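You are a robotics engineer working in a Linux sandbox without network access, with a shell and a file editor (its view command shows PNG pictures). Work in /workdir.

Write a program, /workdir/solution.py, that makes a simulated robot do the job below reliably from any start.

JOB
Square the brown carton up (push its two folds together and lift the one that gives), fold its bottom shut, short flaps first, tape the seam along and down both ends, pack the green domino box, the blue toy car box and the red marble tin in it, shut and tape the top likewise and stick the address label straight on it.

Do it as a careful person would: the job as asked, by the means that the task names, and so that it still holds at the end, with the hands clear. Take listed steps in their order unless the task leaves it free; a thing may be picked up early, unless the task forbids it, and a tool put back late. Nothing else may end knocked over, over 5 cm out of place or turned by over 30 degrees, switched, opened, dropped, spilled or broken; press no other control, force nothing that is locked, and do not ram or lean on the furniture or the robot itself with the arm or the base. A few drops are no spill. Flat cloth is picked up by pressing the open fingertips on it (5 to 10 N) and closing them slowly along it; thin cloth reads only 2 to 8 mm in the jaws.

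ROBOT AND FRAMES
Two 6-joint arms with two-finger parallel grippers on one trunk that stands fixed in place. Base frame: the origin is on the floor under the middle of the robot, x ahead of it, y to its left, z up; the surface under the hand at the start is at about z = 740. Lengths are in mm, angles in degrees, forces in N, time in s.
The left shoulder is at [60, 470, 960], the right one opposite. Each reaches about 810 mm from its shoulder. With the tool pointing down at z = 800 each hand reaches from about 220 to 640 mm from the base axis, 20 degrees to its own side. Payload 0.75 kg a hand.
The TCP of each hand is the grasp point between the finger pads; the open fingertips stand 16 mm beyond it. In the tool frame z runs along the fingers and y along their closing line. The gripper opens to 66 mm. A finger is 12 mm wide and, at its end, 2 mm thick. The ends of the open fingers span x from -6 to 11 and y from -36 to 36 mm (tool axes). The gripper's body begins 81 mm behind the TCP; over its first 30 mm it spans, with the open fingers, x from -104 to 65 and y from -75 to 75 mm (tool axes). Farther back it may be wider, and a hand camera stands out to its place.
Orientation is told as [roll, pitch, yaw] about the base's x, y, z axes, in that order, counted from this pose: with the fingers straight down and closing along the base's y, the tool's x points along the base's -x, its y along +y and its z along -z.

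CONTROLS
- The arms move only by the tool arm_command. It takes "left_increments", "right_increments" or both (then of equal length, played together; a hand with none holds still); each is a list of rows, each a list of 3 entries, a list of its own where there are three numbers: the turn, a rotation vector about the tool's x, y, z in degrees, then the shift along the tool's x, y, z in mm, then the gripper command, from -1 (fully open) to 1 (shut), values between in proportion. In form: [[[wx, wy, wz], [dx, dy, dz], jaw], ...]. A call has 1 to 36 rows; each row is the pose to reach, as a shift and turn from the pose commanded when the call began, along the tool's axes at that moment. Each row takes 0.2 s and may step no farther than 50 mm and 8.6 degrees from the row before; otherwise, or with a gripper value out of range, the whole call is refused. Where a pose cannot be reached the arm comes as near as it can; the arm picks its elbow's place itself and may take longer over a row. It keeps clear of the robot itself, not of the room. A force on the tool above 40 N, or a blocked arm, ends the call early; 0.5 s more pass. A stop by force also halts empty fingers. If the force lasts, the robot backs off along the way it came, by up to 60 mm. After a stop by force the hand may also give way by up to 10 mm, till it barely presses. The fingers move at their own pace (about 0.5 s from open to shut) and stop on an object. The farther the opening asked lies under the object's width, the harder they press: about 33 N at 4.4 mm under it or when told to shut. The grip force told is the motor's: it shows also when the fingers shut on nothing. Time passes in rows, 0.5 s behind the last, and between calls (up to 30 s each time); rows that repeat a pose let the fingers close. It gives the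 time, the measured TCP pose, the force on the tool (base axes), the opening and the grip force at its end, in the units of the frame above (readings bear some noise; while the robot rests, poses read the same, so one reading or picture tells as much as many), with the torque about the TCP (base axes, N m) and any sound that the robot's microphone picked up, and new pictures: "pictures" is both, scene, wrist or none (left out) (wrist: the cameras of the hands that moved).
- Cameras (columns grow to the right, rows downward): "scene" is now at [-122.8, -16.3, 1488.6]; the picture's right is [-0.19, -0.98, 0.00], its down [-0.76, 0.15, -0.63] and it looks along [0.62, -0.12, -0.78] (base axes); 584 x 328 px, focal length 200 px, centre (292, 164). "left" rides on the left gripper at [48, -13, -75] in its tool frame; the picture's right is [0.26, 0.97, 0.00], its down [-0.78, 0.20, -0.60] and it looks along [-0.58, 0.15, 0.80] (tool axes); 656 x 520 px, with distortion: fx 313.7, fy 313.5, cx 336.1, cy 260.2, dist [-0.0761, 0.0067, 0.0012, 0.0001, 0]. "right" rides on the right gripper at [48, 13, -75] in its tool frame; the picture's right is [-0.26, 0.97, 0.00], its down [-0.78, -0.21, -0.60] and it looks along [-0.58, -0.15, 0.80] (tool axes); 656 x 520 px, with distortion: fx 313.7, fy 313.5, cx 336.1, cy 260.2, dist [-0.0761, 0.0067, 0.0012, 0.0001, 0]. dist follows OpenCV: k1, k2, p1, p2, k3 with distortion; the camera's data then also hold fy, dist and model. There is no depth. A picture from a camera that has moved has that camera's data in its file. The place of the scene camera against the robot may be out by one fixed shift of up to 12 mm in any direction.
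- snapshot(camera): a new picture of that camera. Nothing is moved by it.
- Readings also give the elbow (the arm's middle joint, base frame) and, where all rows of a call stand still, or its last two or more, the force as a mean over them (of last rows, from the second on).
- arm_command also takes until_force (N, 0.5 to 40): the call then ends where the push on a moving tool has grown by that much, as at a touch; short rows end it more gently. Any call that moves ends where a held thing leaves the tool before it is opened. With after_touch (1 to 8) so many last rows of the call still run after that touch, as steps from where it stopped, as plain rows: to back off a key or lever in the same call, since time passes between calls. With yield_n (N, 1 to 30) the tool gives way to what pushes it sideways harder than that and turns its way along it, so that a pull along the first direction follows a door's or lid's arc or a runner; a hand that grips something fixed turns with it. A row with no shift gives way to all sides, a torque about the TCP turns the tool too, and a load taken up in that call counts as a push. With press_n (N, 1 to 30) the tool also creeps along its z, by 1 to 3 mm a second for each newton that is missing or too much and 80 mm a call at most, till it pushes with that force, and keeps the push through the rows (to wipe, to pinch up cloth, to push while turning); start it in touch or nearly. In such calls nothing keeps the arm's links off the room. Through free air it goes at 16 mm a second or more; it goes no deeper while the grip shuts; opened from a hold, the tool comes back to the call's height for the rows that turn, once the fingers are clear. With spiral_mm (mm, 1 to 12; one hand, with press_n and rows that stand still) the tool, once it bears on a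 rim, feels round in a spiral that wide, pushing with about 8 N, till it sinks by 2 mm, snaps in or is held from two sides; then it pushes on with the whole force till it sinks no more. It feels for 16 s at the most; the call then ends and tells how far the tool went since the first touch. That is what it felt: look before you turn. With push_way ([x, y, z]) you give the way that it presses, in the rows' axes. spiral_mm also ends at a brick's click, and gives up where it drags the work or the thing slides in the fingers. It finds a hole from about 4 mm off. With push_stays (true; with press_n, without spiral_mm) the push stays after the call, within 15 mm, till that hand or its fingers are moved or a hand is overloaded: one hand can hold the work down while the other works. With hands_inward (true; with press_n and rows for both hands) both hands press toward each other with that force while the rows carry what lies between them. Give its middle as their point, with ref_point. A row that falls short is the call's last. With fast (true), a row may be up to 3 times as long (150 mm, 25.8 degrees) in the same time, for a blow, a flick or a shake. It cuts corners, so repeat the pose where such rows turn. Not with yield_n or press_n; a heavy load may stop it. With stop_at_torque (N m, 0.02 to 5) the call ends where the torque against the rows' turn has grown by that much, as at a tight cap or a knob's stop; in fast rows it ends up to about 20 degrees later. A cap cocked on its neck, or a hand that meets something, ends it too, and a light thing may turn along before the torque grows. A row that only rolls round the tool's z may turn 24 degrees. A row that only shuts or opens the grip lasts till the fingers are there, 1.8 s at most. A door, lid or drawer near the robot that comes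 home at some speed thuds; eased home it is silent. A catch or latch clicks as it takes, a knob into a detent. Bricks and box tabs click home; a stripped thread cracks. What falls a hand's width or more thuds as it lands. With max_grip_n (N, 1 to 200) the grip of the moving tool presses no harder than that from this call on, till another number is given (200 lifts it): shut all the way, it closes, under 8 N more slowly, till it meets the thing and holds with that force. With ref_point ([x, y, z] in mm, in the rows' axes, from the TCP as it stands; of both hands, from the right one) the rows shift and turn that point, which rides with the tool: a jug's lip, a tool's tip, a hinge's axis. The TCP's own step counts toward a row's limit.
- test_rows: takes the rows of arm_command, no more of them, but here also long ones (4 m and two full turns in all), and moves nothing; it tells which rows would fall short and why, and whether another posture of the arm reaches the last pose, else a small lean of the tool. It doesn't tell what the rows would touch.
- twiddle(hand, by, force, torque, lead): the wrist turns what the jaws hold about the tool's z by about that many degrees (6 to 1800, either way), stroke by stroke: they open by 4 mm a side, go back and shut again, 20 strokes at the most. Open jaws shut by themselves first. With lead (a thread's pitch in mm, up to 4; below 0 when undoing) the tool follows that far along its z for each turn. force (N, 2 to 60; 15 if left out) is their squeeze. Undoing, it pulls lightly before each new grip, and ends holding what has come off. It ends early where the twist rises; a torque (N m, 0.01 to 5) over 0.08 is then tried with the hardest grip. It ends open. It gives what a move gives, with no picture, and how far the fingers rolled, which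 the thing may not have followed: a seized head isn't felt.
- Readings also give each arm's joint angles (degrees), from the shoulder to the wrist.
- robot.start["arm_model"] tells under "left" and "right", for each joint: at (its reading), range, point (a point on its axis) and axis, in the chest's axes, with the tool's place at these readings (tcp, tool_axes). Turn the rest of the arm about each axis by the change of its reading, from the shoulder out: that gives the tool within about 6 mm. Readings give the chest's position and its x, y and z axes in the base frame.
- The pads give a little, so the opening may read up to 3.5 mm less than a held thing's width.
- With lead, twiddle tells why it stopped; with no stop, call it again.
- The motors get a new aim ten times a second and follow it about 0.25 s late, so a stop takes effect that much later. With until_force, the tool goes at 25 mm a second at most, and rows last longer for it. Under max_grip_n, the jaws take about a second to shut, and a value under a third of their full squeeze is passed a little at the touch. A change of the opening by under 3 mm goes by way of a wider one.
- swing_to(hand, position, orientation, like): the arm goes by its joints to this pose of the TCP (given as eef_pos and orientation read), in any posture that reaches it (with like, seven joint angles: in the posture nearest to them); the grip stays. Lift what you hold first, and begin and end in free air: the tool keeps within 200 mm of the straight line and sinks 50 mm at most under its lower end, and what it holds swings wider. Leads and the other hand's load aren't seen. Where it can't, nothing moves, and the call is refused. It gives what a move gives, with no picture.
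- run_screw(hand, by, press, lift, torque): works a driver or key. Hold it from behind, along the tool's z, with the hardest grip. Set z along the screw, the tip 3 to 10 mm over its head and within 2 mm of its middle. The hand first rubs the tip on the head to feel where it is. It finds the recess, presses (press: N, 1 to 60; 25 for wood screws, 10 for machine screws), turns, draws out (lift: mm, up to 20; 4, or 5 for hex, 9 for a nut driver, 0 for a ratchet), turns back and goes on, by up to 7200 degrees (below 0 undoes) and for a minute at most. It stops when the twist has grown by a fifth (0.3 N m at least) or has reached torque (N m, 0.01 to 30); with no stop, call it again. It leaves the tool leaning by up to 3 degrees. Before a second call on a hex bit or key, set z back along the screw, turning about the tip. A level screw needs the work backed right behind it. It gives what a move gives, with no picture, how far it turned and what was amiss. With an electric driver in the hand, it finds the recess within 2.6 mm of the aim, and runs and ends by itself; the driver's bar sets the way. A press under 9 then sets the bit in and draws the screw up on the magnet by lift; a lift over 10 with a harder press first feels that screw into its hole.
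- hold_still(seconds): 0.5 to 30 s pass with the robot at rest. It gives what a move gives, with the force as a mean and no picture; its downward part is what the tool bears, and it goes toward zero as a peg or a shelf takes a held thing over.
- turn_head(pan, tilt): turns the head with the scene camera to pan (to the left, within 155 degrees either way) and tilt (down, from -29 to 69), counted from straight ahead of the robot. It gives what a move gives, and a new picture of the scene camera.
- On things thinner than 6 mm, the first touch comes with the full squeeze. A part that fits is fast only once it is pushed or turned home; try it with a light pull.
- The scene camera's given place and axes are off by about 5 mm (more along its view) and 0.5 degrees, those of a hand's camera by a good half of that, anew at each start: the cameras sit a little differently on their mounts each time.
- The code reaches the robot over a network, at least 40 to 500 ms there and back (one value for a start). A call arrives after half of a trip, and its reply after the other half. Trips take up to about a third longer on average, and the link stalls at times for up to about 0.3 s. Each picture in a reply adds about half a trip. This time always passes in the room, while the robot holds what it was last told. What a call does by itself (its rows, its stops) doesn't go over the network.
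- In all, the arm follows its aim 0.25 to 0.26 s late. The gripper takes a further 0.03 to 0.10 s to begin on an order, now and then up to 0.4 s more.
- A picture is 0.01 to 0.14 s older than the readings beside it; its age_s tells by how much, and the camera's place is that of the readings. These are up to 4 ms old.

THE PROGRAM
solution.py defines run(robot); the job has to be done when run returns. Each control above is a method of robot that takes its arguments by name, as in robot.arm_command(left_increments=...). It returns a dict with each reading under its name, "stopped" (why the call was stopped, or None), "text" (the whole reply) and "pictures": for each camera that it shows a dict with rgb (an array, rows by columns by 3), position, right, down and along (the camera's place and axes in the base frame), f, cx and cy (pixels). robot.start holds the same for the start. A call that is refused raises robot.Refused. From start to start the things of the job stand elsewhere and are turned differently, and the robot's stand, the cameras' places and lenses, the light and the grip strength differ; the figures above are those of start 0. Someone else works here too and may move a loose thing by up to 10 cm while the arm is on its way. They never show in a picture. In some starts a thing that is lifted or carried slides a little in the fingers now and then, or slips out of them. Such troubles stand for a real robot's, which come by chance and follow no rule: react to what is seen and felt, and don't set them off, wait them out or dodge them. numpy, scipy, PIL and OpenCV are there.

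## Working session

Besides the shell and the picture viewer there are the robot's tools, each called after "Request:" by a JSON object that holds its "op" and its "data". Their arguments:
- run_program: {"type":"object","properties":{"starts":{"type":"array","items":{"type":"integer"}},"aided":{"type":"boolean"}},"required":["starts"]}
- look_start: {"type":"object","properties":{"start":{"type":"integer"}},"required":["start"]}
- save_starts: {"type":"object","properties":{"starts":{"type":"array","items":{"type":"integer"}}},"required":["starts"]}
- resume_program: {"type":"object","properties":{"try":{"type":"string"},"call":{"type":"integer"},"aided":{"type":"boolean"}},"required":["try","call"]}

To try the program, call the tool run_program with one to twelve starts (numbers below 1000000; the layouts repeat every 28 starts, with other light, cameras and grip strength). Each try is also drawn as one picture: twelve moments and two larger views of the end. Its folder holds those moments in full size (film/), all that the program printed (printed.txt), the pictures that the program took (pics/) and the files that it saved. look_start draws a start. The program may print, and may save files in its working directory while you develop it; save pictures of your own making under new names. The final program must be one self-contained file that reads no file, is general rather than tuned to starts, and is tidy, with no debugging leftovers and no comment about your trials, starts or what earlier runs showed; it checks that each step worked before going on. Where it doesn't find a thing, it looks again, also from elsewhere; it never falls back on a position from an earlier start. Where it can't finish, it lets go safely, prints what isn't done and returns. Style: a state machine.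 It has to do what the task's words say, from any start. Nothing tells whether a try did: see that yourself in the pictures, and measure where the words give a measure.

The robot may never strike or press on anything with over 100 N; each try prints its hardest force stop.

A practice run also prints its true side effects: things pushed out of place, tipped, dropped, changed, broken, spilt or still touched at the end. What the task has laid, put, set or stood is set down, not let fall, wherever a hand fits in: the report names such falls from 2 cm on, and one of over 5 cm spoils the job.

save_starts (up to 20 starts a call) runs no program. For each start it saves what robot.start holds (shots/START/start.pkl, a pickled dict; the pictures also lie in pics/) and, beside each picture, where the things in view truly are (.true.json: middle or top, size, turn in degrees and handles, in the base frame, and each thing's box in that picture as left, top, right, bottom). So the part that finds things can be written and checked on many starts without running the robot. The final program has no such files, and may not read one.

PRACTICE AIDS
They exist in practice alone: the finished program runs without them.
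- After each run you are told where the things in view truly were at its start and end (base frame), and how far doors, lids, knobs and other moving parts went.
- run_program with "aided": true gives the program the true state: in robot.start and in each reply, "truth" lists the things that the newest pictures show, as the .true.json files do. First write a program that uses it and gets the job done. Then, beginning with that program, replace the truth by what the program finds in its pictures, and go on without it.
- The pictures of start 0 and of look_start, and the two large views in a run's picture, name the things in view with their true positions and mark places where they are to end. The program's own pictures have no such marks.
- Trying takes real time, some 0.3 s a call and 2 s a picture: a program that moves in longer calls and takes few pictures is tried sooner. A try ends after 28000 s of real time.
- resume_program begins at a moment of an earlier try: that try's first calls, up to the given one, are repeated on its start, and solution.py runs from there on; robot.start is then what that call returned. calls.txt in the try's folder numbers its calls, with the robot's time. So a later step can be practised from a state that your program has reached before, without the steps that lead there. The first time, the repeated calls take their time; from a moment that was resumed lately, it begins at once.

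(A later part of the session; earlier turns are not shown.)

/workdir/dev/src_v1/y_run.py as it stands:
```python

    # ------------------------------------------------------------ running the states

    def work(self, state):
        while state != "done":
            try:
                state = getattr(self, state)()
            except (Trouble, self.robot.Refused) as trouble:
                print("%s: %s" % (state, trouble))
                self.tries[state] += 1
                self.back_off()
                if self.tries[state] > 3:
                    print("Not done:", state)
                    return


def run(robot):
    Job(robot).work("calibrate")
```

```bash
cd /workdir; cat src/e_calib.py src/f_things.py
```

```text
# ---------------------------------------------------------------- calibrating arms and cameras

CALIBRATION_VIEWS = [V(-14, -15, 111, 65, 81, 25), V(10, 32, 102, 93, 75, -43), V(32, 37, 60, 44, 60, 85),
                     V(73, 46, 51, -33, 72, 42), V(60, 60, 39, -63, 100, -4), V(76, 57, 48, -85, 101, -94),
                     V(68, 41, 61, -49, 42, -146), V(73, 0, 148, -111, 58, 36), V(30, -15, 125, -12, 23, -106)]
View = namedtuple("View", "camera arm q")


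def nudged(pose, change):
    """A pose turned (degrees) about its origin and shifted, both along its parent's axes."""
    return Pose(pose.p + change[3:], turn(change[:3]) @ pose.R)


def features(camera):
    """Directions and descriptors of a picture's distinctive spots."""
    grey = cv2.cvtColor(camera.rgb, cv2.COLOR_RGB2GRAY)
    spots, looks = cv2.SIFT_create(contrastThreshold=0.012, enable_precise_upscale=True).detectAndCompute(grey, camera.clear)
    if len(spots) < 2:
        return np.zeros((2, 2)), np.zeros((2, 128), np.float32)
    places = (np.array([spot.pt for spot in spots]) - camera.centre) / camera.f
    return places, np.sqrt(looks / looks.sum(1, keepdims=True)).astype(np.float32)


def sightings(views):
    """Spots that several views share, as arrays of view number, spot number and lens-free place."""
    found = [features(v.camera) for v in views]
    first = np.cumsum([0] + [len(places) for places, _ in found])
    pairs = [np.zeros((2, 0), int)]
    for i, (places, looks) in enumerate(found):
        for j, (others, other_looks) in enumerate(found[:i]):
            matches = cv2.BFMatcher().knnMatch(looks, other_looks, k=2)
            sure = np.array([(a.queryIdx, a.trainIdx) for a, b in matches if a.distance < 0.75 * b.distance])
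            if len(sure) >= 12:
                E, fits = cv2.findEssentialMat(places[sure[:, 0]], others[sure[:, 1]], np.eye(3), cv2.USAC_MAGSAC, 0.999, 0.003)
                if E is not None and fits.sum() >= 10:
                    pairs.append((sure[fits[:, 0] > 0] + first[[i, j]]).T)
    pairs = np.hstack(pairs)
    spot = connected_components(coo_matrix((np.ones(pairs.shape[1]), pairs), (first[-1],) * 2), directed=False)[1]
    view = np.repeat(np.arange(len(views)), np.diff(first))
    seen = np.zeros((spot.max() + 1, len(views)), int)
    np.add.at(seen, (spot, view), 1)
    keep = (seen[spot, view] == 1) & ((seen == 1).sum(1) >= 3)[spot]
    return view[keep], np.unique(spot[keep], return_inverse=True)[1], np.vstack([places for places, _ in found])[keep]


def summed(index, values, count):
    total = np.zeros((count,) + values.shape[1:])
    np.add.at(total, index, values)
    return total


def adjust_bundle(rig, views):
    """Bundle adjustment: joint offsets, camera mounts and arm bases that make all the views agree.

    The unknowns are eighteen for each arm, and six for each view that take up what else is amiss.
    Gives, for each view, the number of spots that fit.
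    """
    view, spot, place = sightings(views)
    count, spots = len(views), spot.max() + 1
    spread = np.concatenate([V(1.5, 1, 1, 3, 3, 3, 0.3, 0.3, 0.3, 2.5, 2.5, 2.5, 0.4, 0.4, 0.01, 3, 3, 3)] * 2
                            + [np.repeat((0.05, 0.3) if v.arm else (0.6, 8.0), 3) for v in views])

    def poses(x):
        result = []
        for v, own in zip(views, x[36:].reshape(-1, 6)):
            pose = v.camera.pose
            if v.arm:
                joints, mount, base = x[:36].reshape(2, 3, 6)[rig.arms.index(v.arm)]
                pose = forward(v.arm.side, v.q + joints, nudged(BASE[v.arm.side], base)) @ nudged(v.arm.mount, mount)
            result.append(nudged(pose, own))
        return np.array([pose.R for pose in result]), np.array([pose.p for pose in result])

    x = np.zeros(len(spread))
    R, P = poses(x)
    effect = np.dstack([np.hstack([Rotation.from_matrix(R2 @ R.transpose(0, 2, 1)).as_rotvec(), P2 - P]) / 0.01
                        for R2, P2 in map(poses, 0.01 * np.eye(len(x)))]).reshape(6 * count, -1)
    rays = np.einsum("nij,nj->ni", R[view], np.column_stack([place, np.ones(len(place))]))
    across = np.eye(3) - rays[:, :, None] * rays[:, None] / (rays**2).sum(1)[:, None, None]
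    X = np.linalg.solve(summed(spot, across, spots) + 1e-3 * np.eye(3),
                        summed(spot, across @ P[view, :, None], spots) + 1e-3 * V(600, 0, TABLE)[:, None])[..., 0]
    focal = np.array([v.camera.f if v.arm else v.camera.f / 2 for v in views])[view]
    for scale in (40, 30, 20, 10, 6, 4, 3, 2, 1.5, 1, 1, 0.7, 0.7, 0.7, 0.7, 0.7):
        R, P = poses(x)
        offset = X[spot] - P[view]
        local = np.einsum("nji,nj->ni", R[view], offset)
        depth = np.maximum(local[:, 2:], 40)
        error = (local[:, :2] / depth - place) * focal[:, None]
        weight = (local[:, 2] > 40) * 4 / (1 + (error**2).sum(1) / scale**2) ** (1 if scale > 2 else 2)
        by_spot = (np.eye(2, 3) - (local[:, :2] / depth)[:, :, None] * UP) @ R[view].transpose(0, 2, 1) * (focal / depth[:, 0])[:, None, None]
        slope = np.dstack([np.cross(by_spot, offset[:, None]), -by_spot, by_spot, error])
        normal = weight[:, None, None] * slope.transpose(0, 2, 1) @ slope
        of_view, of_spot = summed(view, normal[:, :6], count), summed(spot, normal[:, 6:9], spots)
        inverse = np.linalg.inv(of_spot[:, :, 6:9] + 1e-4 * np.eye(3))
        link = np.zeros((spots, count, 6, 3))
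        link[spot, view] = normal[:, :6, 6:9]
        link = link.reshape(spots, 6 * count, 3)
        carried = np.hstack(link @ inverse)
        matrix = block_diag(*of_view[:, :, :6]) - carried @ np.hstack(link).T
        pull = of_view[:, :, 9].ravel() - carried @ of_spot[:, :, 9].ravel()
        step = -np.linalg.solve(effect.T @ matrix @ effect + np.diag(spread**-2), effect.T @ pull + x / spread**2)
        X -= np.einsum("pab,pb->pa", inverse, of_spot[:, :, 9] + (effect @ step) @ link)
        x += step
    for v, rotation, position in zip(views, *poses(x)):
        if v.arm is None:
            rig.head = Pose(position, rotation) @ v.camera.pose.inv() @ rig.head
        v.camera.pose = Pose(position, rotation)
    for arm, (joints, mount, base) in zip(rig.arms, x[:36].reshape(2, 3, 6)):
        arm.offsets, arm.q_goal, arm.mount = arm.offsets + joints, arm.q_goal + joints, nudged(arm.mount, mount)
        BASE[arm.side] = nudged(BASE[arm.side], base)
    return np.bincount(view, np.linalg.norm(error, axis=1) < 1, count)


def table_heights(cameras):
    """Points of the bare table, each found as the height at which the pictures agree about its grain."""
    greys = [np.log(cv2.cvtColor(camera.rgb, cv2.COLOR_RGB2GRAY) + np.float32(8)) for camera in cameras]
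    grains = [np.clip(cv2.GaussianBlur(grey, None, 1) - cv2.GaussianBlur(grey, None, 4), -0.04, 0.04) for grey in greys]
    rises = np.arange(-12.0, 12.1)
    stack = lattice(np.linspace(-30, 30, 31), np.linspace(-30, 30, 31), rises).reshape(-1, len(rises), 3).transpose(1, 0, 2)
    points = []
    for middle in lattice(range(280, 720, 60), range(-580, 440, 60), (TABLE,)):
        patches = []
        for camera, grain in zip(cameras, grains):
            seen = camera.pixels_at(middle + stack[len(rises) // 2])
            if len(seen[0]) == stack.shape[1] and norm(camera.pose.p - middle) < 650:
                tints = np.log(camera.rgb[seen] + 3.0) - camera.table_colour
                if np.mean((np.ptp(tints, axis=1) < 0.15) & (np.abs(tints[:, 1]) < 0.5)) > 0.95:
                    patch = cv2.remap(grain, camera.project(middle + stack).astype(np.float32), None, cv2.INTER_LINEAR)
                    patches.append(patch / (np.linalg.norm(patch, axis=1, keepdims=True) + 1e-6))
        if len(patches) >= 2:
            likeness = ((np.sum(patches, axis=0) ** 2).sum(1) / len(patches) - 1) / (len(patches) - 1)
            best = likeness.argmax()
            if 3 < best < len(rises) - 4 and likeness[best] > max(0.3, 0.06 + max(likeness[best - 4], likeness[best + 4])):
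                points.append(middle + UP * rises[best])
    return np.array(points).reshape(-1, 3)


def level(rig, cameras):
    """Tilt and raise all that is calibrated, so that the table comes out level and at its known height."""
    middle, points = V(450, -80, TABLE), table_heights(cameras)
    terms, heights = np.column_stack([points[:, :2] - middle[:2], np.ones(len(points))]), points[:, 2] - TABLE
    plane = np.zeros(3)
    for scale in (8, 4, 2, 1.5, 1.5):
        weighted = terms.T / (1 + ((heights - terms @ plane) / scale) ** 2)
        plane = np.linalg.solve(weighted @ terms + np.diag(V(0.003, 0.003, 2) ** -2), weighted @ heights)
    correction = ORIGIN.turned(np.degrees(V(-plane[1], plane[0], 0)), middle) - UP * plane[2]
    rig.head = correction @ rig.head
    for side in BASE:
        BASE[side] = correction @ BASE[side]
    for camera in cameras:
        camera.pose = correction @ camera.pose

# ---------------------------------------------------------------- the things, and finding them in pictures

CARD, LENGTH, WIDTH, FLAP = 3.5, 240.0, 170.0, 86.0     # the carton's card, inner length and width, and flaps
END, FLANK = LENGTH / 2 + CARD, WIDTH / 2 + CARD        # from its middle to the outside of its walls
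BOTTOM_UP, UPRIGHT = 187.0, 103.0                       # height of the long flaps' creases, in the two ways it stands
ROLLER, ROLLER_RADIUS = V(143, -49, 29), 11.5           # in the tape gun's frame
GUN_WEIGHT = 3.5


def box(length, width, low, high):
    return lattice((-length / 2, length / 2), (-width / 2, width / 2), (low, high))


def drum(x, y, radius, low, high):
    return np.array([(x + radius * cosd(a), y + radius * sind(a), z) for a in range(0, 360, 15) for z in (low, high)])


def cuboid(length, width, height):
    return [box(length, width, 0, height)]


def tin():
    return [drum(0, 0, 27.5, 0, 52)]


def label():
    """The label as it sticks out of its feeder."""
    return [box(92, 100, 75, 75.2)]


def lying_carton(angle):
    """The open tube on its long wall, from flat (0) to square (90). The frame is under that wall's middle."""
    rise = V(WIDTH * cosd(angle), 0, WIDTH * sind(angle) - 2.5 * cosd(angle))
    folds = [V(-LENGTH / 2, 0, CARD), V(LENGTH / 2, 0, CARD), V(LENGTH / 2, 0, CARD) + rise, V(-LENGTH / 2, 0, CARD) + rise]
    parts = []
    for a, b, inset in zip(folds, folds[1:] + folds[:1], (3, 5, 3, 5)):
        wall = Pose((a + b) / 2, axes(np.cross(b - a, (0, -1, 0)), x=b - a))
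        parts += [wall.at(box(norm(b - a), 101, 0, CARD)), wall.at(box(norm(b - a) - 2 * inset, 101 + 2 * FLAP, 0, CARD))]
    return parts


def standing_carton(crease, skew, near, far, right, left):
    """The carton on end, with the angles of its upper flaps. The frame is under its middle, x from near to far."""
    shear = np.array([[1, sind(skew), 0], [0, cosd(skew), 0], [0, 0, 1]])
    parts = [box(2 * END, 2 * FLANK, 0, crease - 3)]
    for yaw, out, span, height, angle in ((180, END, WIDTH, crease - 4, near), (0, END, WIDTH, crease - 4, far),
                                          (-90, FLANK, LENGTH, crease, right), (90, FLANK, LENGTH, crease, left)):
        hinge = Pose((0, 0, 0), Rz(yaw)) @ Pose((out - CARD / 2, 0, height), Ry(-angle))
        parts.append(hinge.at(box(CARD, span - 2, -2, FLAP)))
    return [part @ shear.T for part in parts]


def tape_gun():
    """Handle, roll and the tape on its way to the roller, with the gun lying on its side."""
    return [lattice((-152, -25), (-27, -7), (14, 44)), drum(38.5, 9.5, 53, 4, 56),
            np.vstack([lattice((80,), (40, 42), (5, 53)), lattice((130, 132), (-53,), (5, 53))])]


class Thing:
    """Something with a pose and perhaps angles. Its shape is a list of convex parts in its own frame.

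    width is what it reads in the fingers, unseen are points of it that do not show in its colours,
    and yaws are the ways it may be turned.
    """

    def __init__(self, name, shape, colours, print_colours=(), angles=(), width=0.0, unseen=(), yaws=range(0, 360, 15)):
        self.name, self.shape, self.colours, self.print_colours = name, shape, colours, print_colours
        self.width, self.unseen, self.yaws = width, np.reshape(unseen, (-1, 3)), yaws
        self.pose, self.angles = None, V(*angles)

    @property
    def points(self):
        return np.vstack(self.shape(*self.angles))

    @property
    def bulk(self):
        return np.vstack([self.points, self.unseen])

    @property
    def middle(self):
        return self.pose.at((self.points.min(0) + self.points.max(0)) / 2)

    def parts(self, change=None):
        pose, angles = (self.pose, self.angles) if change is None else self.changed(change)
        return [pose.at(part) for part in self.shape(*angles)]

    def changed(self, change):
        return self.pose @ Pose(change[3:6], turn(change[:3])), self.angles + change[6:]

    def block(self):
        return Block(self.pose, self.bulk.min(0), self.bulk.max(0))

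    def evidence(self, camera, others):
        """Where the picture has the thing's colours, and how much each pixel counts."""
        colours = camera.colours
        counts = camera.clear * colours["lit"] * (1 - cv2.dilate(camera.silhouette(others), np.ones((7, 7), np.uint8)))
        for name in self.print_colours:
            counts = counts * (1 - cv2.dilate(colours[name], np.ones((3, 3), np.uint8)))
        found = np.maximum.reduce([colours[name] for name in self.colours])
        return cv2.morphologyEx(found, cv2.MORPH_CLOSE, np.ones((5, 5), np.uint8)), counts


Match = namedtuple("Match", "quality seen")


def on_table(shift, spin, *angles):
    """How far each unknown of a fit may be from its guess, for a thing that stands on a level."""
    return V(0, 0, spin, shift, shift, 0, *angles)


def fit(thing, cameras, spread, others=(), coarsest=16):
    """Move the thing till its outline matches the pictures; others are parts to blank out.

    Gives how well the outline matches (1 is perfect), and how much of it shows.
    """
    points = thing.pose.at(thing.points)
    radius = np.linalg.norm(points - points.mean(0), axis=1).max()
    lever = np.concatenate([np.full(3, 57.3 / radius), np.ones(3), np.full(len(thing.angles), 0.6)])
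    windows = []
    for camera in cameras:
        scale = camera.f / norm(points.mean(0) - camera.pose.p)
        left, top, wide, high = cv2.boundingRect(camera.silhouette(thing.parts()))
        pad = int(scale * (20 + 4 * coarsest))
        crop = np.s_[max(top - pad, 0):top + high + pad, max(left - pad, 0):left + wide + pad]
        if min(wide, high) > 2:
            windows.append((camera, crop, scale, *(layer[crop] for layer in thing.evidence(camera, others))))
    if not windows:
        return Match(0.0, 0.0)

    def misfit(change, cell):
        parts, result = thing.parts(change), []
        for camera, crop, scale, found, counts in windows:
            residual = (camera.silhouette(parts)[crop] - found) * counts
            size = np.maximum(np.round(V(*found.shape[::-1]) / (cell * scale)), 2).astype(int)
            coarse = cv2.GaussianBlur(cv2.resize(residual, tuple(size), interpolation=cv2.INTER_AREA), None, 0.8)
            result.append(coarse.ravel() * np.sqrt(0.15 * cell**3 * min(scale, 1) ** 2))
        return np.concatenate(result)

    free = np.flatnonzero(spread)
    change, prior = np.zeros(len(spread)), np.diag(spread[free] ** -2.0)
    for cell in [c for c in (32, 16, 8, 4, 2) if c <= coarsest]:
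        for _ in range(6):
            probes = np.diag(lever * max(cell / 2, 1.5))[free]
            slope = np.array([(misfit(change + p, cell) - misfit(change - p, cell)) / (2 * p.sum()) for p in probes])
            normal = slope @ slope.T + prior
            step = -np.linalg.solve(normal, slope @ misfit(change, cell) + prior @ change[free])
            size = np.abs(step / lever[free]).max() / cell
            change[free] += step / max(size / 1.5, 1)
            if size < 0.15:
                break
    thing.pose, thing.angles = thing.changed(change)
    tally = np.zeros((2, 3))
    for camera, crop, scale, found, counts in windows:
        mask = camera.silhouette(thing.parts())[crop]
        for row, region in zip(tally, (mask, 1 - mask)):
            depth = cv2.distanceTransform(region, cv2.DIST_L2, 3)
            band = (depth > 1 + scale) & (depth < 3 + 6 * scale)
            row += (found * counts)[band].sum(), counts[band].sum(), band.sum()
    inside, outside = tally[:, 0] / np.maximum(tally[:, 1], 30)
    return Match(inside - outside, tally[0, 1] / max(tally[0, 2], 1))


def search(thing, camera, others=(), level=TABLE):
    """Look for the thing anywhere on the table in one picture, and leave it at the best place."""
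    found, counts = thing.evidence(camera, others)
    top = level + thing.points[:, 2].max()
    table = camera.silhouette([lattice((215, 740), (-640, 500), (TABLE, top))])
    gain = (2 * found - 1) * counts
    blobs = cv2.morphologyEx(((found * counts > 0.4) * table).astype(np.uint8), cv2.MORPH_CLOSE, np.ones((5, 5), np.uint8))
    _, _, stats, centres = cv2.connectedComponentsWithStats(blobs)
    middles = [part.mean(0) for part in thing.shape(*thing.angles)[:2]] + [thing.points.mean(0)]
    results = [(0.0, Match(0.0, 0.0), thing.pose)]
    for blob in np.argsort(-stats[1:, cv2.CC_STAT_AREA])[:6] + 1:
        guesses = []
        for yaw in thing.yaws:
            for middle in middles:
                thing.pose = Pose(camera.on_level(centres[blob], level + middle[2]) - Rz(yaw) @ middle, Rz(yaw))
                guesses.append((gain[camera.silhouette(thing.parts()) > 0].sum(), thing.pose))
        worth, thing.pose = max(guesses, key=lambda guess: guess[0])
        if worth > 0.2 * camera.silhouette(thing.parts()).sum():
            match = fit(thing, [camera], on_table(40, 30, *0 * thing.angles), others)
            results.append((match.quality * np.sqrt(match.seen), match, thing.pose))
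    _, match, thing.pose = max(results, key=lambda result: result[0])
    return match
```

```bash
cd /workdir; cat src/g_bench.py src/y_run.py; cat dev/hx.py; cat tools/mk tools/last
```

```text
# ---------------------------------------------------------------- looking, picking up and putting down

PARK = V(0, 0, 90, 0, 85, 0)
NO_PUSH = np.zeros(3)


def slant(lean, x, y):
    """The direction that leans from straight down toward (x, y)."""
    return V(x * sind(lean), y * sind(lean), -cosd(lean))


def hand(frame, tips, pointing, x):
    """The tool pose with the fingertips at a point of a frame, and the tool's z and x along its directions."""
    return frame @ Pose(tips, axes(pointing, x=V(*x))).shifted(0, 0, -16)


def place(x, y, yaw):
    return Pose((x, y, TABLE), Rz(yaw))


class Bench(Rig):
    """The robot with its skills for any loose thing."""

    @property
    def free_arms(self):
        return [arm for arm in self.arms if not arm.push.any()]

    def park(self, *arms):
        for arm in arms or self.free_arms:
            self.travel(arm, PARK, jaw=None if arm.held else OPEN)

    def view(self, arm, target, offset):
        """A hand camera's picture of the target from about that offset, with the target clear of the fingers."""
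        obstacles = self.obstacles(arm)
        home = unit(SHOULDER[arm.side] + V(150, 0, 250) - target - offset)
        for eye in target + offset + np.outer((0, 35, 70, 110, 160), home):
            options = []
            for spin in range(0, 360, 15):
                camera = Pose(eye, axes(target - eye, x=V(0, 1, 0.01)) @ Rz(spin) @ Rx(-18))
                options += [q for q in postures(arm.side, camera @ arm.mount.inv())[:1] if slack(q) > 6 and q[4] > 18]
            options.sort(key=lambda q: joint_length(q, V(*q[:3], 0, 70, 0)) + 0.5 * joint_length(q, arm.q_goal))
            for q in options:
                if clearance(arm, q, obstacles) > 30:
                    self.travel(arm, q, jaw=None if arm.held else OPEN)
                    return self.picture(arm)
        raise Trouble("the %s camera cannot get a view" % arm.side)

    def in_the_way(self, thing):
        """Parts of other things that could be taken for this one."""
        return [part for other in self.things if other.pose and other is not thing
                and set(other.colours) & set(thing.colours + ["orange"] * ("brown" in thing.colours)) for part in other.parts()]

    def confirm(self, thing, cameras, spread, seen=0.3, coarsest=16):
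        """Fit the thing to pictures. If they do not bear that out, it is left as it was."""
        before = thing.pose, thing.angles
        match = fit(thing, cameras, spread, self.in_the_way(thing), coarsest)
        if match.quality < 0.6 or match.seen < seen:
            thing.pose, thing.angles = before
        return thing.pose is not before[0]

    def spot(self, thing, camera):
        """Search one picture for the thing. If it is not there, it is left as it was."""
        before = thing.pose
        match = search(thing, camera, self.in_the_way(thing))
        if match.quality < 0.6 or match.seen < 0.45:
            thing.pose = before
        return thing.pose is not before

    def find(self, thing, scene=None):
        """Search the whole table: from the head, and then from both hands at several places."""
        if scene is None:
            self.park()
        if self.spot(thing, scene or self.picture()):
            return
        for arm, x, y in ((self.left, 450, 230), (self.right, 450, -400), (self.left, 450, -30), (self.right, 600, -150),
                          (self.left, 300, 200), (self.right, 300, -300)):
            if arm in self.free_arms:
                if self.spot(thing, self.view(arm, V(x, y, TABLE), V(-60, 60 * SIDE[arm.side], 430))):
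                    return
                self.park(arm)
        raise Trouble("the %s is not to be found" % thing.name)

    def locate(self, thing, arm):
        """Measure a small thing's pose from close by."""
        if not thing.pose:
            self.find(thing)
        for offset in (V(-60, 20, 240), V(-40, 90, 260), V(-130, -30, 280)):
            camera = self.view(arm, thing.middle, offset * V(1, SIDE[arm.side], 1))
            if self.confirm(thing, [camera], on_table(20, 15), seen=0.6):
                return
            self.find(thing)
        raise Trouble("the %s is not clear to see" % thing.name)

    def has_moved(self, thing, camera, by):
        """Whether a new picture shows that the thing is not where it was measured."""
        before = thing.pose
        match = fit(thing, [camera], on_table(by, 0.6 * by, *0 * thing.angles), self.in_the_way(thing))
        shift = np.linalg.norm(thing.pose.at(thing.points) - before.at(thing.points), axis=1).max()
        if shift < by or match.quality < 0.6:
            thing.pose = before
        return match.seen > 0.15 and (shift >= by or match.quality < 0.45)

    def room(self, stages, *but):
        """The least clearance over poses of the hands; far below zero if one is out of reach."""
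        blocks, least = self.surroundings(*but), 1e3
        for arm in stages[0]:
            try:
                q = self.posture_for(arm, [stage[arm] for stage in stages])
            except Trouble:
                return -1e3
            for stage in stages:
                q = nearest_posture(arm.side, stage[arm], q)
                least = min(least, clearance(arm, q, blocks), 2 * abs(q[4]))
        return least

    def roomiest(self, options, stages_of, *but, enough=15.0):
        """The first option whose poses have room enough, or else the first with about the most."""
        rooms = []
        for option in options:
            rooms.append((self.room(stages_of(option), *but), option))
            if rooms[-1][0] >= enough:
                return option
        best = max(room for room, _ in rooms)
        return next(option for room, option in rooms if room > best - 2)

    def pick_up(self, arm, thing, grasps, opening, weight):
        """Take a thing by the best of some grasps, which are tool poses in its frame.

        Where room is short the hand comes askew, and the closing fingers turn the thing.
        """
        def tool(grasp, skew):
            return thing.pose @ grasp.turned(skew * UP, grasp.p)

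        for _ in range(4):
            self.locate(thing, arm)
            grasp, skew = self.roomiest([(grasp, skew) for skew in (0, 6, -6, 12, -12) for grasp in grasps],
                                        lambda option: [{arm: tool(*option)}], thing, enough=12)
            q = self.posture_for(arm, [tool(grasp, skew)])
            self.travel(arm, raised(arm.side, q, 70))
            self.glide(arm, [raised(arm.side, q, thing.points[:, 2].max() + 16 - grasp.at(0, 0, 16)[2])], step=15)
            self.settle(arm, within=1.5)
            if not self.has_moved(thing, self.picture(arm), 6):
                self.glide(arm, [q], step=6, jaws={arm: [jaw_for(opening)]})
                self.settle(arm, within=2)
                self.grip({arm: SHUT})
                if abs(arm.gap - thing.width) < 5:
                    break
                self.grip({arm: jaw_for(opening)})
            self.rise(arm, 70)
        else:
            raise Trouble("the %s could not be picked up" % thing.name)
        off = tool(grasp, skew).local(arm.pose.p) * V(1, 0, 1)
        arm.held, arm.hold, self.taken_at = thing, grasp.shifted(*off).inv(), arm.q
        self.rise(arm, 20, step=5, push={arm: weight * UP})
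        self.rise(arm, 50)

    def rise(self, arm, by, step=15, **options):
        self.glide(arm, [raised(arm.side, arm.q_goal, by)], step=step, **options)

    def check_hold(self, arm):
        """See whether the thing has slid in the fingers, and allow for that."""

    def let_go(self, arm):
        thing, arm.held = arm.held, None
        self.grip({arm: jaw_for(thing.width + 14)})

    def put_back(self, arm):
        """Set what the hand holds down where it was taken from."""
        self.travel(arm, raised(arm.side, self.taken_at, 70))
        self.rise(arm, -56)
        self.settle(arm)
        self.rise(arm, -15, step=3, push={arm: NO_PUSH})
        self.let_go(arm)
        self.rise(arm, 80)

    def back_off(self):
        """Stop pushing, put down what is held, and get the hands clear."""
        for arm in self.arms:
            if arm.held and arm.gap < arm.held.width / 2:
                arm.held.pose, arm.held = None, None
            if clearance(arm, arm.q, self.obstacles(arm)) < 25:
                if not arm.held and arm.gap < 30:
                    self.grip({arm: jaw_for(min(arm.gap + 20, 36))})
                away = arm.goal.shifted(0, 0, -25)
                self.move({arm: [within_reach(arm.side, away + z * UP) for z in (5, 60)]}, step=10, push={arm: NO_PUSH})
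        for arm in self.arms:
            if arm.held:
                self.put_back(arm)
        self.park()

    # ------------------------------------------------------------ running the states

    def recover(self):
        """Get clear, see how the carton stands, and take up the step that failed."""
        self.back_off()
        if self.failed not in ("calibrate", "survey"):
            self.look_at_carton()
        return {"fetch_gun": "hold_shut", "tape": "check_tape"}.get(self.failed, self.failed)

    def work(self, state):
        while state != "done":
            try:
                state = getattr(self, state)()
            except (Trouble, self.robot.Refused) as trouble:
                print("%s: %s" % (state, trouble))
                self.tries[state] += 1
                if self.tries[state] > 3:
                    print("Not done:", state)
                    return
                self.failed, state = self.failed if state == "recover" else state, "recover"


def run(robot):
    Job(robot).work("calibrate")

# ---- dev harness
import pickle, base64, zlib, sys, traceback, io, types, time as _time
np.set_printoptions(precision=1, suppress=True, linewidth=200)
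KNOWN = ('clock', 'left_', 'right_', 'chest', 'head pan', 'left joints', 'right joints', 'truth', 'stops so far')
DEV = dict(calls=0, clock=0.0, state='', job=None); TRACE = []; HIST = {}; SEEN = {}; PICS = {}; FITS = []
STATES = [n for n in '''calibrate survey lift_fold square stand_up fold_bottom_ends fold_bottom_sides hold_shut fetch_gun tape check_tape
 turn_over pack check_packed fold_top shift stick_label check_label recover'''.split() if hasattr(Job, n)]
class _P(pickle.Pickler):
    def persistent_id(self, o):
        if isinstance(o, (type, types.FunctionType)) and globals().get(o.__name__) is o and o.__module__ == Job.__module__: return o.__name__
class _U(pickle.Unpickler):
    def persistent_load(self, n): return globals()[n]
def dumps(o): f = io.BytesIO(); _P(f).dump(o); return f.getvalue()
def loads(b): return _U(io.BytesIO(b)).load()
def caller():
    f = sys._getframe(2); out = []
    while f:
        if f.f_code.co_name in STATES: return '%s:%d %s' % (f.f_code.co_name, f.f_lineno, '>'.join(out[::-1][:2]))
        out.append(f.f_code.co_name); f = f.f_back
    return ''
def log(*a): print('#%d t%.0f' % (DEV['calls'], DEV['clock']), *a)
_call = Rig.call
def call(self, name, **k):
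    r = _call(self, name, **k); DEV['calls'] += 1; DEV['clock'] = r.get('clock', DEV['clock']); where = caller()
    SEEN.update({t['name']: t for t in r.get('truth', [])})
    extra = [l for l in r.get('text', '').split('\n') if l and l != 'taken' and not l.startswith(KNOWN)]
    if extra and not all(e.startswith('heard: rip') for e in extra): log('   !', where, ' | '.join(extra)[:170])
    TRACE.append(dict(n=DEV['calls'], t=DEV['clock'], name=name, where=where, truth=r.get('truth'), extra=extra,
                      arms={a.side: dict(q=a.q, goal=a.q_goal, push=a.push, force=a.force, gap=a.gap, jaw=a.jaw, held=a.held and a.held.name) for a in self.arms},
                      things={t.name: (t.pose.p, t.pose.R, t.angles.copy()) for t in self.things if t.pose}))
    return r
Rig.call = call
_send = Rig.send
def send(self, rows, options):
    stop = _send(self, rows, options)
    for a in rows: TRACE[-1]['arms'][a.side].update(goal=rows[a][-1].q, push=rows[a][-1].push, jaw=rows[a][-1].jaw)
    return stop
Rig.send = send
_picture = Rig.picture
def picture(self, arm=None):
    c = _picture(self, arm); c.n = DEV['calls']
    PICS[c.n] = dict(name=arm.side if arm else 'scene', p=c.pose.p, R=c.pose.R, hands=c.hands, table=c.table_colour, where=caller()); return c
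Rig.picture = picture
_fit = fit
def fit(thing, cameras, spread, others=(), coarsest=16):
    before = dumps(thing); P, A = thing.pose, thing.angles; m = _fit(thing, cameras, spread, others, coarsest); by = sys._getframe(1).f_code.co_name
    if by != 'search':
        FITS.append(dict(n=DEV['calls'], by=by, thing=before, after=dumps(thing), pics=[getattr(c, 'n', 0) for c in cameras], spread=spread, others=others, coarsest=coarsest, match=tuple(m)))
        D = P.inv() @ thing.pose
        log('  ', by, thing.name, 'q%.2f s%.2f' % m, 'd', D.p.round().astype(int), turn_of(D.R).round().astype(int), *([thing.angles.round().astype(int)] if len(A) else []))
    return m
def carton_truth():
    T = {n.replace('brown carton', 'c').strip(): t for n, t in SEEN.items() if n.startswith('brown carton')}
    if 'c' not in T: return ''
    return '%s yaw %s tilt %s ' % (np.round(T['c']['centre']).astype(int), T['c'].get('yaw'), T['c'].get('tilt')) + ' '.join(
        '%s=%.0f' % (''.join(w[0] for w in n.split()[1:] if w != 'flap'), t['now']) for n, t in sorted(T.items()) if 'now' in t and abs(t['now']) >= .5)
class Stop(BaseException): pass
def wrap_state(name):
    inner = getattr(Job, name)
    def state(self):
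        key = DEV['calls']
        HIST[key] = dumps(dict(job={k: v for k, v in self.__dict__.items() if k != 'robot'}, base=BASE, state=name, calls=key, clock=DEV['clock'], seen=SEEN))
        c = self.carton
        log('==', name, *([c.pose.p[:2].round().astype(int), round(c.pose.yaw), c.angles.round().astype(int)] if c.pose else []), '| truth', carton_truth())
        DEV.setdefault('visits', Counter())[name] += 1
        if name in STOP or '%s%d' % (name, DEV['visits'][name]) in STOP:
            if DEV['state']: raise Stop()
        DEV['state'] = name
        return inner(self)
    setattr(Job, name, state)
STOP = (); RESUME = []
for _n in STATES: wrap_state(_n)
def run(robot):
    job = DEV['job'] = Job(robot); state = 'calibrate'
    for blob in RESUME:
        S = loads(zlib.decompress(base64.b64decode(blob)))
        if all(np.abs(a.q_read - b.q_read).max() < 0.3 for a, b in zip(job.arms, S['job']['arms'])):
            job.__dict__.update(S['job']); BASE.update(S['base']); SEEN.update(S['seen']); DEV.update(calls=S['calls'], clock=S['clock']); state = S['state']
            globals().get('patch', lambda j: None)(job); break
    else:
        if robot.start.get('clock', 0) > 5: print('no state to resume'); return
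    try: job.work(state)
    except Stop: pass
    except Exception: print(traceback.format_exc()[-1200:])
    log('end')
    pickle.dump(dict(hist=HIST, trace=TRACE, pics=PICS, fits=FITS, base={k: (v.p, v.R) for k, v in BASE.items()}), open('dev.pk', 'wb')); print(' ' * 2500)
#!/usr/bin/env python3
# mk [stop=a,b] [x=extra.py] [run:call ...]: build a dev solution;  mk final: the plain one
import sys, glob, pickle, zlib, base64, time, py_compile
src = ''.join(open(f).read() for f in sorted(glob.glob('/workdir/src/[a-y]_*.py')))
if sys.argv[1:] != ['final']:
    src += open('/workdir/dev/hx.py').read()
    for a in sys.argv[1:]:
        if a.startswith('stop='): src += '\nSTOP = %r\n' % a[5:].split(',')
        elif a.startswith('x='): src += open('/workdir/dev/' + a[2:]).read()
        else:
            r, c = a.split(':'); d = glob.glob('/workdir/runs/%s*' % r.replace('/', '_start'))[0] if '/' not in r else '/workdir/runs/' + r.replace('/', '_start')
            print(d.split('/')[-1], c)
            src += '\nRESUME.append(%r)\n' % base64.b64encode(zlib.compress(pickle.load(open(d + '/dev.pk', 'rb'))['hist'][int(c)]))
open('/workdir/solution.py', 'w').write(src); py_compile.compile('/workdir/solution.py', doraise=True); print('built', time.strftime('%T'))
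#!/bin/bash
d=$(ls -dt /workdir/runs/0* | head -1); ln -sfn $d /workdir/L; date +%T; echo $d; grep -v '^ *$' $d/printed.txt | cut -c1-${1:-220}
```

```bash
cd /workdir; sed -n 1,300p src/h_job.py
```

```text
# ---------------------------------------------------------------- the job

FOLDING_PLACE = place(370, -60, -90)        # both hands reach the carton's ends from above
PACKING_PLACE = place(380, -60, -36)        # both hands reach the long walls, and inside
TAPING_PLACE = place(410, -78, -42)         # the gun, low at the near end, clears the robot's stand
BACK_OF_TABLE = Block(ORIGIN, (700, -500, 0), (1000, 400, 1030))
ALL_LOOSE_THINGS = Block(ORIGIN, (0, -800, 0), (1000, 800, 825))

# How a thing goes into the carton: the hand's lean and its grip along the thing, the thing's place along the
# carton, and its sideways tilt on entering and on landing. The tilt keeps the wide gripper between the flaps.
# All goes to the near end, so that the far flap can be folded right in.
Packing = namedtuple("Packing", "thing arm lean grip along entering landing")


class Job(Bench):
    """The state machine. Each state acts, checks what came of it, and gives the next state."""

    def __init__(self, robot):
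        super().__init__(robot)
        self.carton = Thing("carton", lying_carton, ["brown"], angles=[2])
        self.gun = Thing("tape gun", tape_gun, ["red", "orange"], width=22, unseen=drum(*ROLLER[:2], 13, 0, 58))
        self.label = Thing("label", label, ["white"], yaws=range(-130, -45, 10),
                           unseen=lattice((-60, 60), (-27, 92), (0, 75)))
        dominoes = Thing("domino box", partial(cuboid, 140, 50, 36), ["green"], ["white"], width=49)
        car = Thing("toy car box", partial(cuboid, 110, 45, 40), ["blue"], ["white", "yellow"], width=44)
        marbles = Thing("marble tin", tin, ["red", "white"], width=55)
        self.things = [self.carton, self.gun, dominoes, car, self.label, marbles]
        self.to_pack = [Packing(dominoes, self.left, 15, 18, -30, -27, -27),
                        Packing(car, self.left, 20, 15, -11, 15, 3),
                        Packing(marbles, self.right, -22, 0, -82, 22, 22)]
        self.carton.yaws = self.label.yaws
        self.doubts = [20]                  # how far the carton's angles may be from what is expected
        self.crease = BOTTOM_UP
        self.failed, self.tries = None, Counter()

    # ------------------------------------------------------------ getting to know the cell

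    def calibrate(self):
        self.fences = [BACK_OF_TABLE, ALL_LOOSE_THINGS]
        self.park()
        views = [View(self.picture(), None, None)]
        for arm in self.arms:
            for q in CALIBRATION_VIEWS:
                self.travel(arm, q)
                views.append(View(self.picture(arm), arm, arm.q))
            self.park(arm)
        shared = adjust_bundle(self, views)
        for owner, arm in ((self, None), (self.left, self.left), (self.right, self.right)):
            cameras = [view.camera for view in views if view.arm is arm]
            owner.table_colour = table_colour(cameras)
            for camera in cameras:
                camera.table_colour = owner.table_colour
        level(self, [view.camera for view in views[1:]])
        if np.sum(shared[1:] < 15) > 4:
            raise Trouble("the cameras share too little to be calibrated")
        return "survey"

    def survey(self):
        scene = self.picture()
        for thing in self.things:
            self.find(thing, scene)
        self.fences = [BACK_OF_TABLE]
        self.look_at_carton()
        return "lift_fold"

    def expect(self, pose, *angles):
        self.carton.pose, self.carton.angles = pose, V(*angles)

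    def look_at_carton(self):
        """Measure the carton's pose and angles from both sides."""
        for offset in (V(-80, 230, 330), V(-30, 180, 380), V(-140, 260, 300)):
            cameras = [self.view(arm, self.carton.middle, offset * V(1, SIDE[arm.side], 1)) for arm in self.free_arms]
            if self.confirm(self.carton, cameras + [self.picture()], on_table(25, 12, *self.doubts), coarsest=32):
                return
            self.carton.yaws = self.carton.pose.yaw + np.arange(-80, 81, 10)
            self.find(self.carton)
        raise Trouble("the carton is not as expected")

    def approach(self, stages, jaw):
        """Bring hands to the first of the stages that they are to pass, and see that the carton has stayed put."""
        for arm in stages[0]:
            self.travel(arm, *(stage[arm] for stage in stages), jaw=jaw)
        self.settle(*stages[0])
        self.check_carton()

    def check_carton(self):
        if self.has_moved(self.carton, self.picture(), 16):
            raise Trouble("the carton has been moved")

    # ------------------------------------------------------------ squaring the carton

    def squaring(self, flat, angle):
        """Where the tube lies at this angle. It slides along as it opens, so that the left hand has room to lean."""
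        return flat.shifted(0.75 * WIDTH * (1 - cosd(angle)), 0, 0)

    def behind_fold(self, tube, angle, away=0, across=0):
        """The left hand against the fold that stays on the table, leaning clear of the rising wall."""
        lean = np.interp(angle, (30, 60, 88), (14, 26, 50))
        tips = (-LENGTH / 2 - 6 * cosd(lean) - away, across, 11 * sind(lean) - 3)
        return within_reach("left", hand(tube, tips, slant(lean, 1, 0), (-1, 0, 0)))

    def lift_fold(self):
        """Push the two folds together and lift the one that gives, far enough for the creases to take a set."""
        if self.carton.angles[0] > 11:
            return "square"
        left, right, flat = self.left, self.right, self.carton.pose
        along = flat.R[:, 0]

        def against_fold(arm, angle, away, across):
            tube = self.squaring(flat, angle)
            fold = (LENGTH / 2 + WIDTH * cosd(angle) + CARD * sind(angle) + 6 + away, across, max(WIDTH * sind(angle) - 5, 1))
            return self.behind_fold(tube, angle, away, across) if arm is left else hand(tube, fold, slant(14, -1, 0), (1, 0, 0))

        spots = {arm: self.roomiest((0, 15, -15, 30, -30), lambda across: [{arm: against_fold(arm, 0, 8, across)}],
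                                    self.carton, enough=0) for arm in self.arms}

        def hands(angle, away=0, rise=0):
            return {arm: against_fold(arm, angle, away, spots[arm]) + rise * UP for arm in self.arms}

        def bend(*stages):
            for angle, force in stages:
                self.move(hands(angle), step=6, spin=3, push={left: force * along, right: -force * along})

        for arm in self.arms:
            self.travel(arm, hands(0, 8, 70)[arm], hands(0)[arm], hands(80)[arm], jaw=SHUT)
        self.move(hands(0, 8, 22))
        self.settle(left, right, within=1.5)
        self.check_carton()
        self.move([hands(0, 8), hands(0)], step=5)
        self.press({left: 29 * along, right: -29 * along}, rows=8)
        span = norm(right.tips - left.tips)
        bend((9, 29), (18, 22), (25, 16), (32, 12))
        rest = 18 if span - norm(right.tips - left.tips) > 7 else 0
        if rest:
            bend((40, 9), (55, 6), (70, 4), (80, 3), (65, 3), (50, 2), (35, 1), (18, 0))
        else:
            bend((18, 8), (0, 0))
        self.move([hands(rest, 10), hands(rest, 12, 70)], step=10)
        self.expect(self.squaring(flat, rest), rest + 2)
        self.look_at_carton()
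        if self.carton.angles[0] <= 11:
            raise Trouble("the fold did not give")
        return "square"

    def square(self):
        """Bend the tube on past square, so that it springs back to square."""
        start = self.carton.angles[0]
        if start > 83:
            return "stand_up"
        if start <= 11:
            return "lift_fold"
        left, right, first = self.left, self.right, self.carton.pose
        flat = first.shifted(-0.75 * WIDTH * (1 - cosd(start)), 0, 0)

        def tube(angle):
            return self.squaring(flat, min(angle, 88)) if start < 60 else first

        def corner(angle, depth, away=0):
            """The open right hand round the rising fold, its upper finger that deep in the top wall."""
            rise, wall = np.interp(angle, (90, 135), (45, 56)), V(cosd(angle), 0, sind(angle))
            fold = V(LENGTH / 2, 0, CARD) + WIDTH * wall + CARD * V(wall[2], 0, -wall[0])
            below = (66 * cosd(rise) + depth - CARD * (1 + wall[0])) / wall[2] if angle > 78 else np.interp(angle, (20, 78), (22, 46))
            lower = fold - below * (wall if angle > rise else V(cosd(rise), 0, sind(rise)))
            return hand(tube(angle), lower + V(away - 33 * sind(rise), 0, 33 * cosd(rise)), slant(90 - rise, -1, 0), (0, -1, 0))

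        def holder(angle, away=0):
            return self.behind_fold(tube(angle), angle, away)

        most = 137 + 5 * self.tries["square"]
        self.travel(right, corner(start, -10, 30) + 50 * UP, corner(start, 0), corner(most, 6), jaw=OPEN)
        self.travel(left, holder(start, 8) + 60 * UP, holder(start), holder(88), jaw=SHUT)
        self.move({left: holder(start, 8) + 15 * UP, right: corner(start, -10, 30)})
        self.settle(left, right)
        self.check_carton()
        self.move({left: [holder(start, 8), holder(start)], right: [corner(start, -10, 18), corner(start, -10)]}, step=6)
        self.move([{left: holder(angle), right: corner(angle, 4)} for angle in np.linspace(start, 88, 12)], step=8, spin=4)
        self.expect(tube(88), 88)
        self.move({right: corner(90, 11)}, step=3)
        self.move({left: [left.goal.shifted(0, 0, -20), left.goal.shifted(0, 0, -110) + 40 * UP]}, step=12)
        self.park(left)
        self.move({right: [corner(angle, np.interp(angle, (90, 115), (11, 6))) for angle in np.linspace(90, most, 12)]}, step=8)
        self.move({right: [corner(angle, -3) for angle in np.linspace(most, 84, 12)]}, step=8)
        self.move({right: [corner(84, -15, 15), corner(84, -15, 60) + 40 * UP]}, step=10)
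        self.look_at_carton()
        if self.carton.angles[0] <= 83:
            raise Trouble("the carton does not stay square")
        return "stand_up"

    # ------------------------------------------------------------ turning the carton between both hands

    def carry(self, hands, way):
        """Squeeze the carton between the hands, take it along a way of frames and tilts, and let go."""
        left, right = self.arms
        stages = [hands(*stop) for stop in way]

        def beside(stop, away, rise):
            return {arm: pose + rise * UP for arm, pose in hands(*stop, away).items()}

        def squeeze(stage):
            inward = 8 * unit(stage[right].p - stage[left].p)
            return {left: inward, right: -inward}

        self.approach([beside(way[0], 28, 20)] + stages, jaw_for(42))
        self.move([beside(way[0], 12, 0), stages[0]], step=6)
        self.press(squeeze(stages[0]))
        if norm(right.pose.p - left.pose.p) < norm(stages[0][right].p - stages[0][left].p) - 12:
            raise Trouble("the carton is not between the hands")
        self.move(stages[1], step=7, spin=4)
        self.move(stages[2:-1], spin=5, push=squeeze(stages[-1]))
        self.move(stages[-1], step=5)
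        self.press({left: NO_PUSH, right: NO_PUSH})
        self.move([beside(way[-1], 14, 8), beside(way[-1], 40, 70)], step=10)

    def stand_up(self):
        """Tip the tube onto its top end, so that the bottom flaps point up."""
        def hands(frame, tilt, away=0):
            return {arm: hand(frame, (end * (END + away + 6 * sind(tilt)), 0, 0), slant(90 - tilt, -end, 0), (0, 0, -1))
                    for arm, end in zip(self.arms, (-1, 1))}

        lying = self.carton.pose.shifted(0, -18, 88)
        standing = FOLDING_PLACE @ Pose((0, 0, 152), Rx(-90))
        tilt = self.roomiest((30, 38, 22, 14), lambda t: [hands(lying, t, 28), hands(lying, t)], self.carton)
        turning = [((lying + 110 * UP).blend(standing + 46 * UP, t), 0) for t in np.linspace(0.2, 1, 5)]
        self.carry(hands, [(lying, tilt), (lying + 80 * UP, 0)] + turning + [(standing + 15 * UP, 0), (standing, 0)])
        self.carton.shape, self.doubts = partial(standing_carton, BOTTOM_UP), [5, 15, 15, 15, 15]
        self.expect(FOLDING_PLACE, 0, 0, 0, 0, 0)
        self.look_at_carton()
        return "fold_bottom_ends"

    def turn_over(self):
        """Roll the carton over between the hands, onto its taped bottom."""
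        def hands(frame, tilt, away=0):
            return {arm: hand(frame @ Pose((0, 0, 0), Ry(twist)), (0, side * (FLANK + away + 6 * sind(abs(tilt))), 0),
                              slant(90 - tilt, 0, -side), UP) for arm, side, twist in zip(self.arms, (1, -1), (0, 15))}

        start, end = self.carton.pose + 116 * UP, PACKING_PLACE @ Pose((0, 0, 73), Ry(180))
        rolling = [(Pose(PACKING_PLACE.p + 222 * UP, Rz(-22) @ Ry(-angle)), 0) for angle in range(0, 181, 15)]
        self.carry(hands, [(start, 38), (start + 30 * UP, 30)] + rolling + [(end + 15 * UP, -42), (end - 3 * UP, -42)])
        self.crease, self.carton.shape, self.doubts = UPRIGHT, partial(standing_carton, UPRIGHT), [0, 15, 15, 15, 15]
        self.expect(PACKING_PLACE, 0, 0, 0, 0, 0)
        self.look_at_carton()
        return "pack"

    # ------------------------------------------------------------ folding the flaps

    def over_end(self, frame, along, rise):
        """An open hand over an end of the carton, its fingers one behind the other along it."""
        return hand(frame, (along, 20, self.crease - 4 + rise), slant(15, 0, 1), (0, -1, 0))

    def behind_short_flap(self, end, angle, away=0):
        """The inner finger behind a short flap, so that the outer one stays outside the wall."""
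        out = np.interp(angle, (0, 24, 90), (18, 4, 2)) + away
        along = END + 31.5 - 50 * sind(angle) + out * cosd(angle)
        return self.over_end(self.carton.pose, end * along, 50 * cosd(angle) + 2 * sind(angle))

    def pinch_ends(self, ends, goal=None):
        """Pinch short flaps against their walls: from there they spring back to level. Shift the carton by them."""
        def hands(frame, along, rise):
            return {arm: self.over_end(frame, end * along, rise) for arm, end in ends.items()}

        start = self.carton.pose
        self.move(hands(start, END - 6, -30), jaws={arm: [jaw_for(14)] for arm in ends}, step=4, hold=2)
        if goal:
            self.move([hands(start.blend(goal, t), END - 6, -30) for t in np.linspace(0, 1, 13)[1:]])
            self.carton.pose = goal
        self.move(hands(self.carton.pose, END - 12, -30), jaws={arm: [jaw_for(40)] for arm in ends}, hold=1)
        self.move([hands(self.carton.pose, END - 12, 30), hands(self.carton.pose, END + 35, 70)], step=10)

    def behind_long_flap(self, arm, along, angle, away=0):
        side, (lean, half, x) = SIDE[arm.side], (28, 8, (0, -1, 0)) if arm is self.left else (35, 2, (-1, 0, 0))
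        flap = self.carton.pose @ Pose((along, side * (FLANK - CARD / 2), self.crease), Rx(side * angle))
        tips = flap.at(0, side * (CARD / 2 + away + half * max(cosd(angle + lean), 0)), np.interp(angle, (45, 90), (56, 50)))
        return within_reach(arm.side, hand(self.carton.pose, self.carton.pose.local(tips), slant(lean, 0, -side), x))

    def fold_long(self, arms, along, start=0.0):
        """Fold long flaps down with shut fingers, and keep them pressed."""
        arcs = [{arm: self.behind_long_flap(arm, along, angle) for arm in arms} for angle in np.linspace(start, 92, 11)]
        self.approach([{arm: self.behind_long_flap(arm, along, start, 25 + start / 2) for arm in arms}] + arcs, SHUT)
        self.move(arcs, step=10)
        self.press({arm: -14 * UP for arm in arms})
        self.expect(self.carton.pose, 0, 90, 90, *(90 if arm in arms else self.carton.angles[3 + (arm is self.left)]
                                                   for arm in (self.right, self.left)))
        if max(self.carton.pose.local(arm.tips)[2] for arm in arms) > self.crease + 16:
            raise Trouble("a long flap does not go down")

    def release_long(self, arms, along):
        arcs = [{arm: self.behind_long_flap(arm, along, angle, away) for arm in arms}
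                for angle, away in ((85, 4), (60, 4), (35, 6), (30, 50))]
        self.move(arcs[0], push={arm: NO_PUSH for arm in arms})
        self.move(arcs[1:], step=12)

    def fold_bottom_ends(self):
        ends = {self.left: -1, self.right: 1}
        arcs = [{arm: self.behind_short_flap(end, angle) for arm, end in ends.items()} for angle in range(0, 127, 9)]
        self.approach([{arm: self.behind_short_flap(end, 0, 20) for arm, end in ends.items()}] + arcs, OPEN)
        self.move(arcs, step=10)
        self.pinch_ends(ends, PACKING_PLACE)
        self.expect(PACKING_PLACE, 0, 40, 40, 0, 0)
        self.look_at_carton()
```

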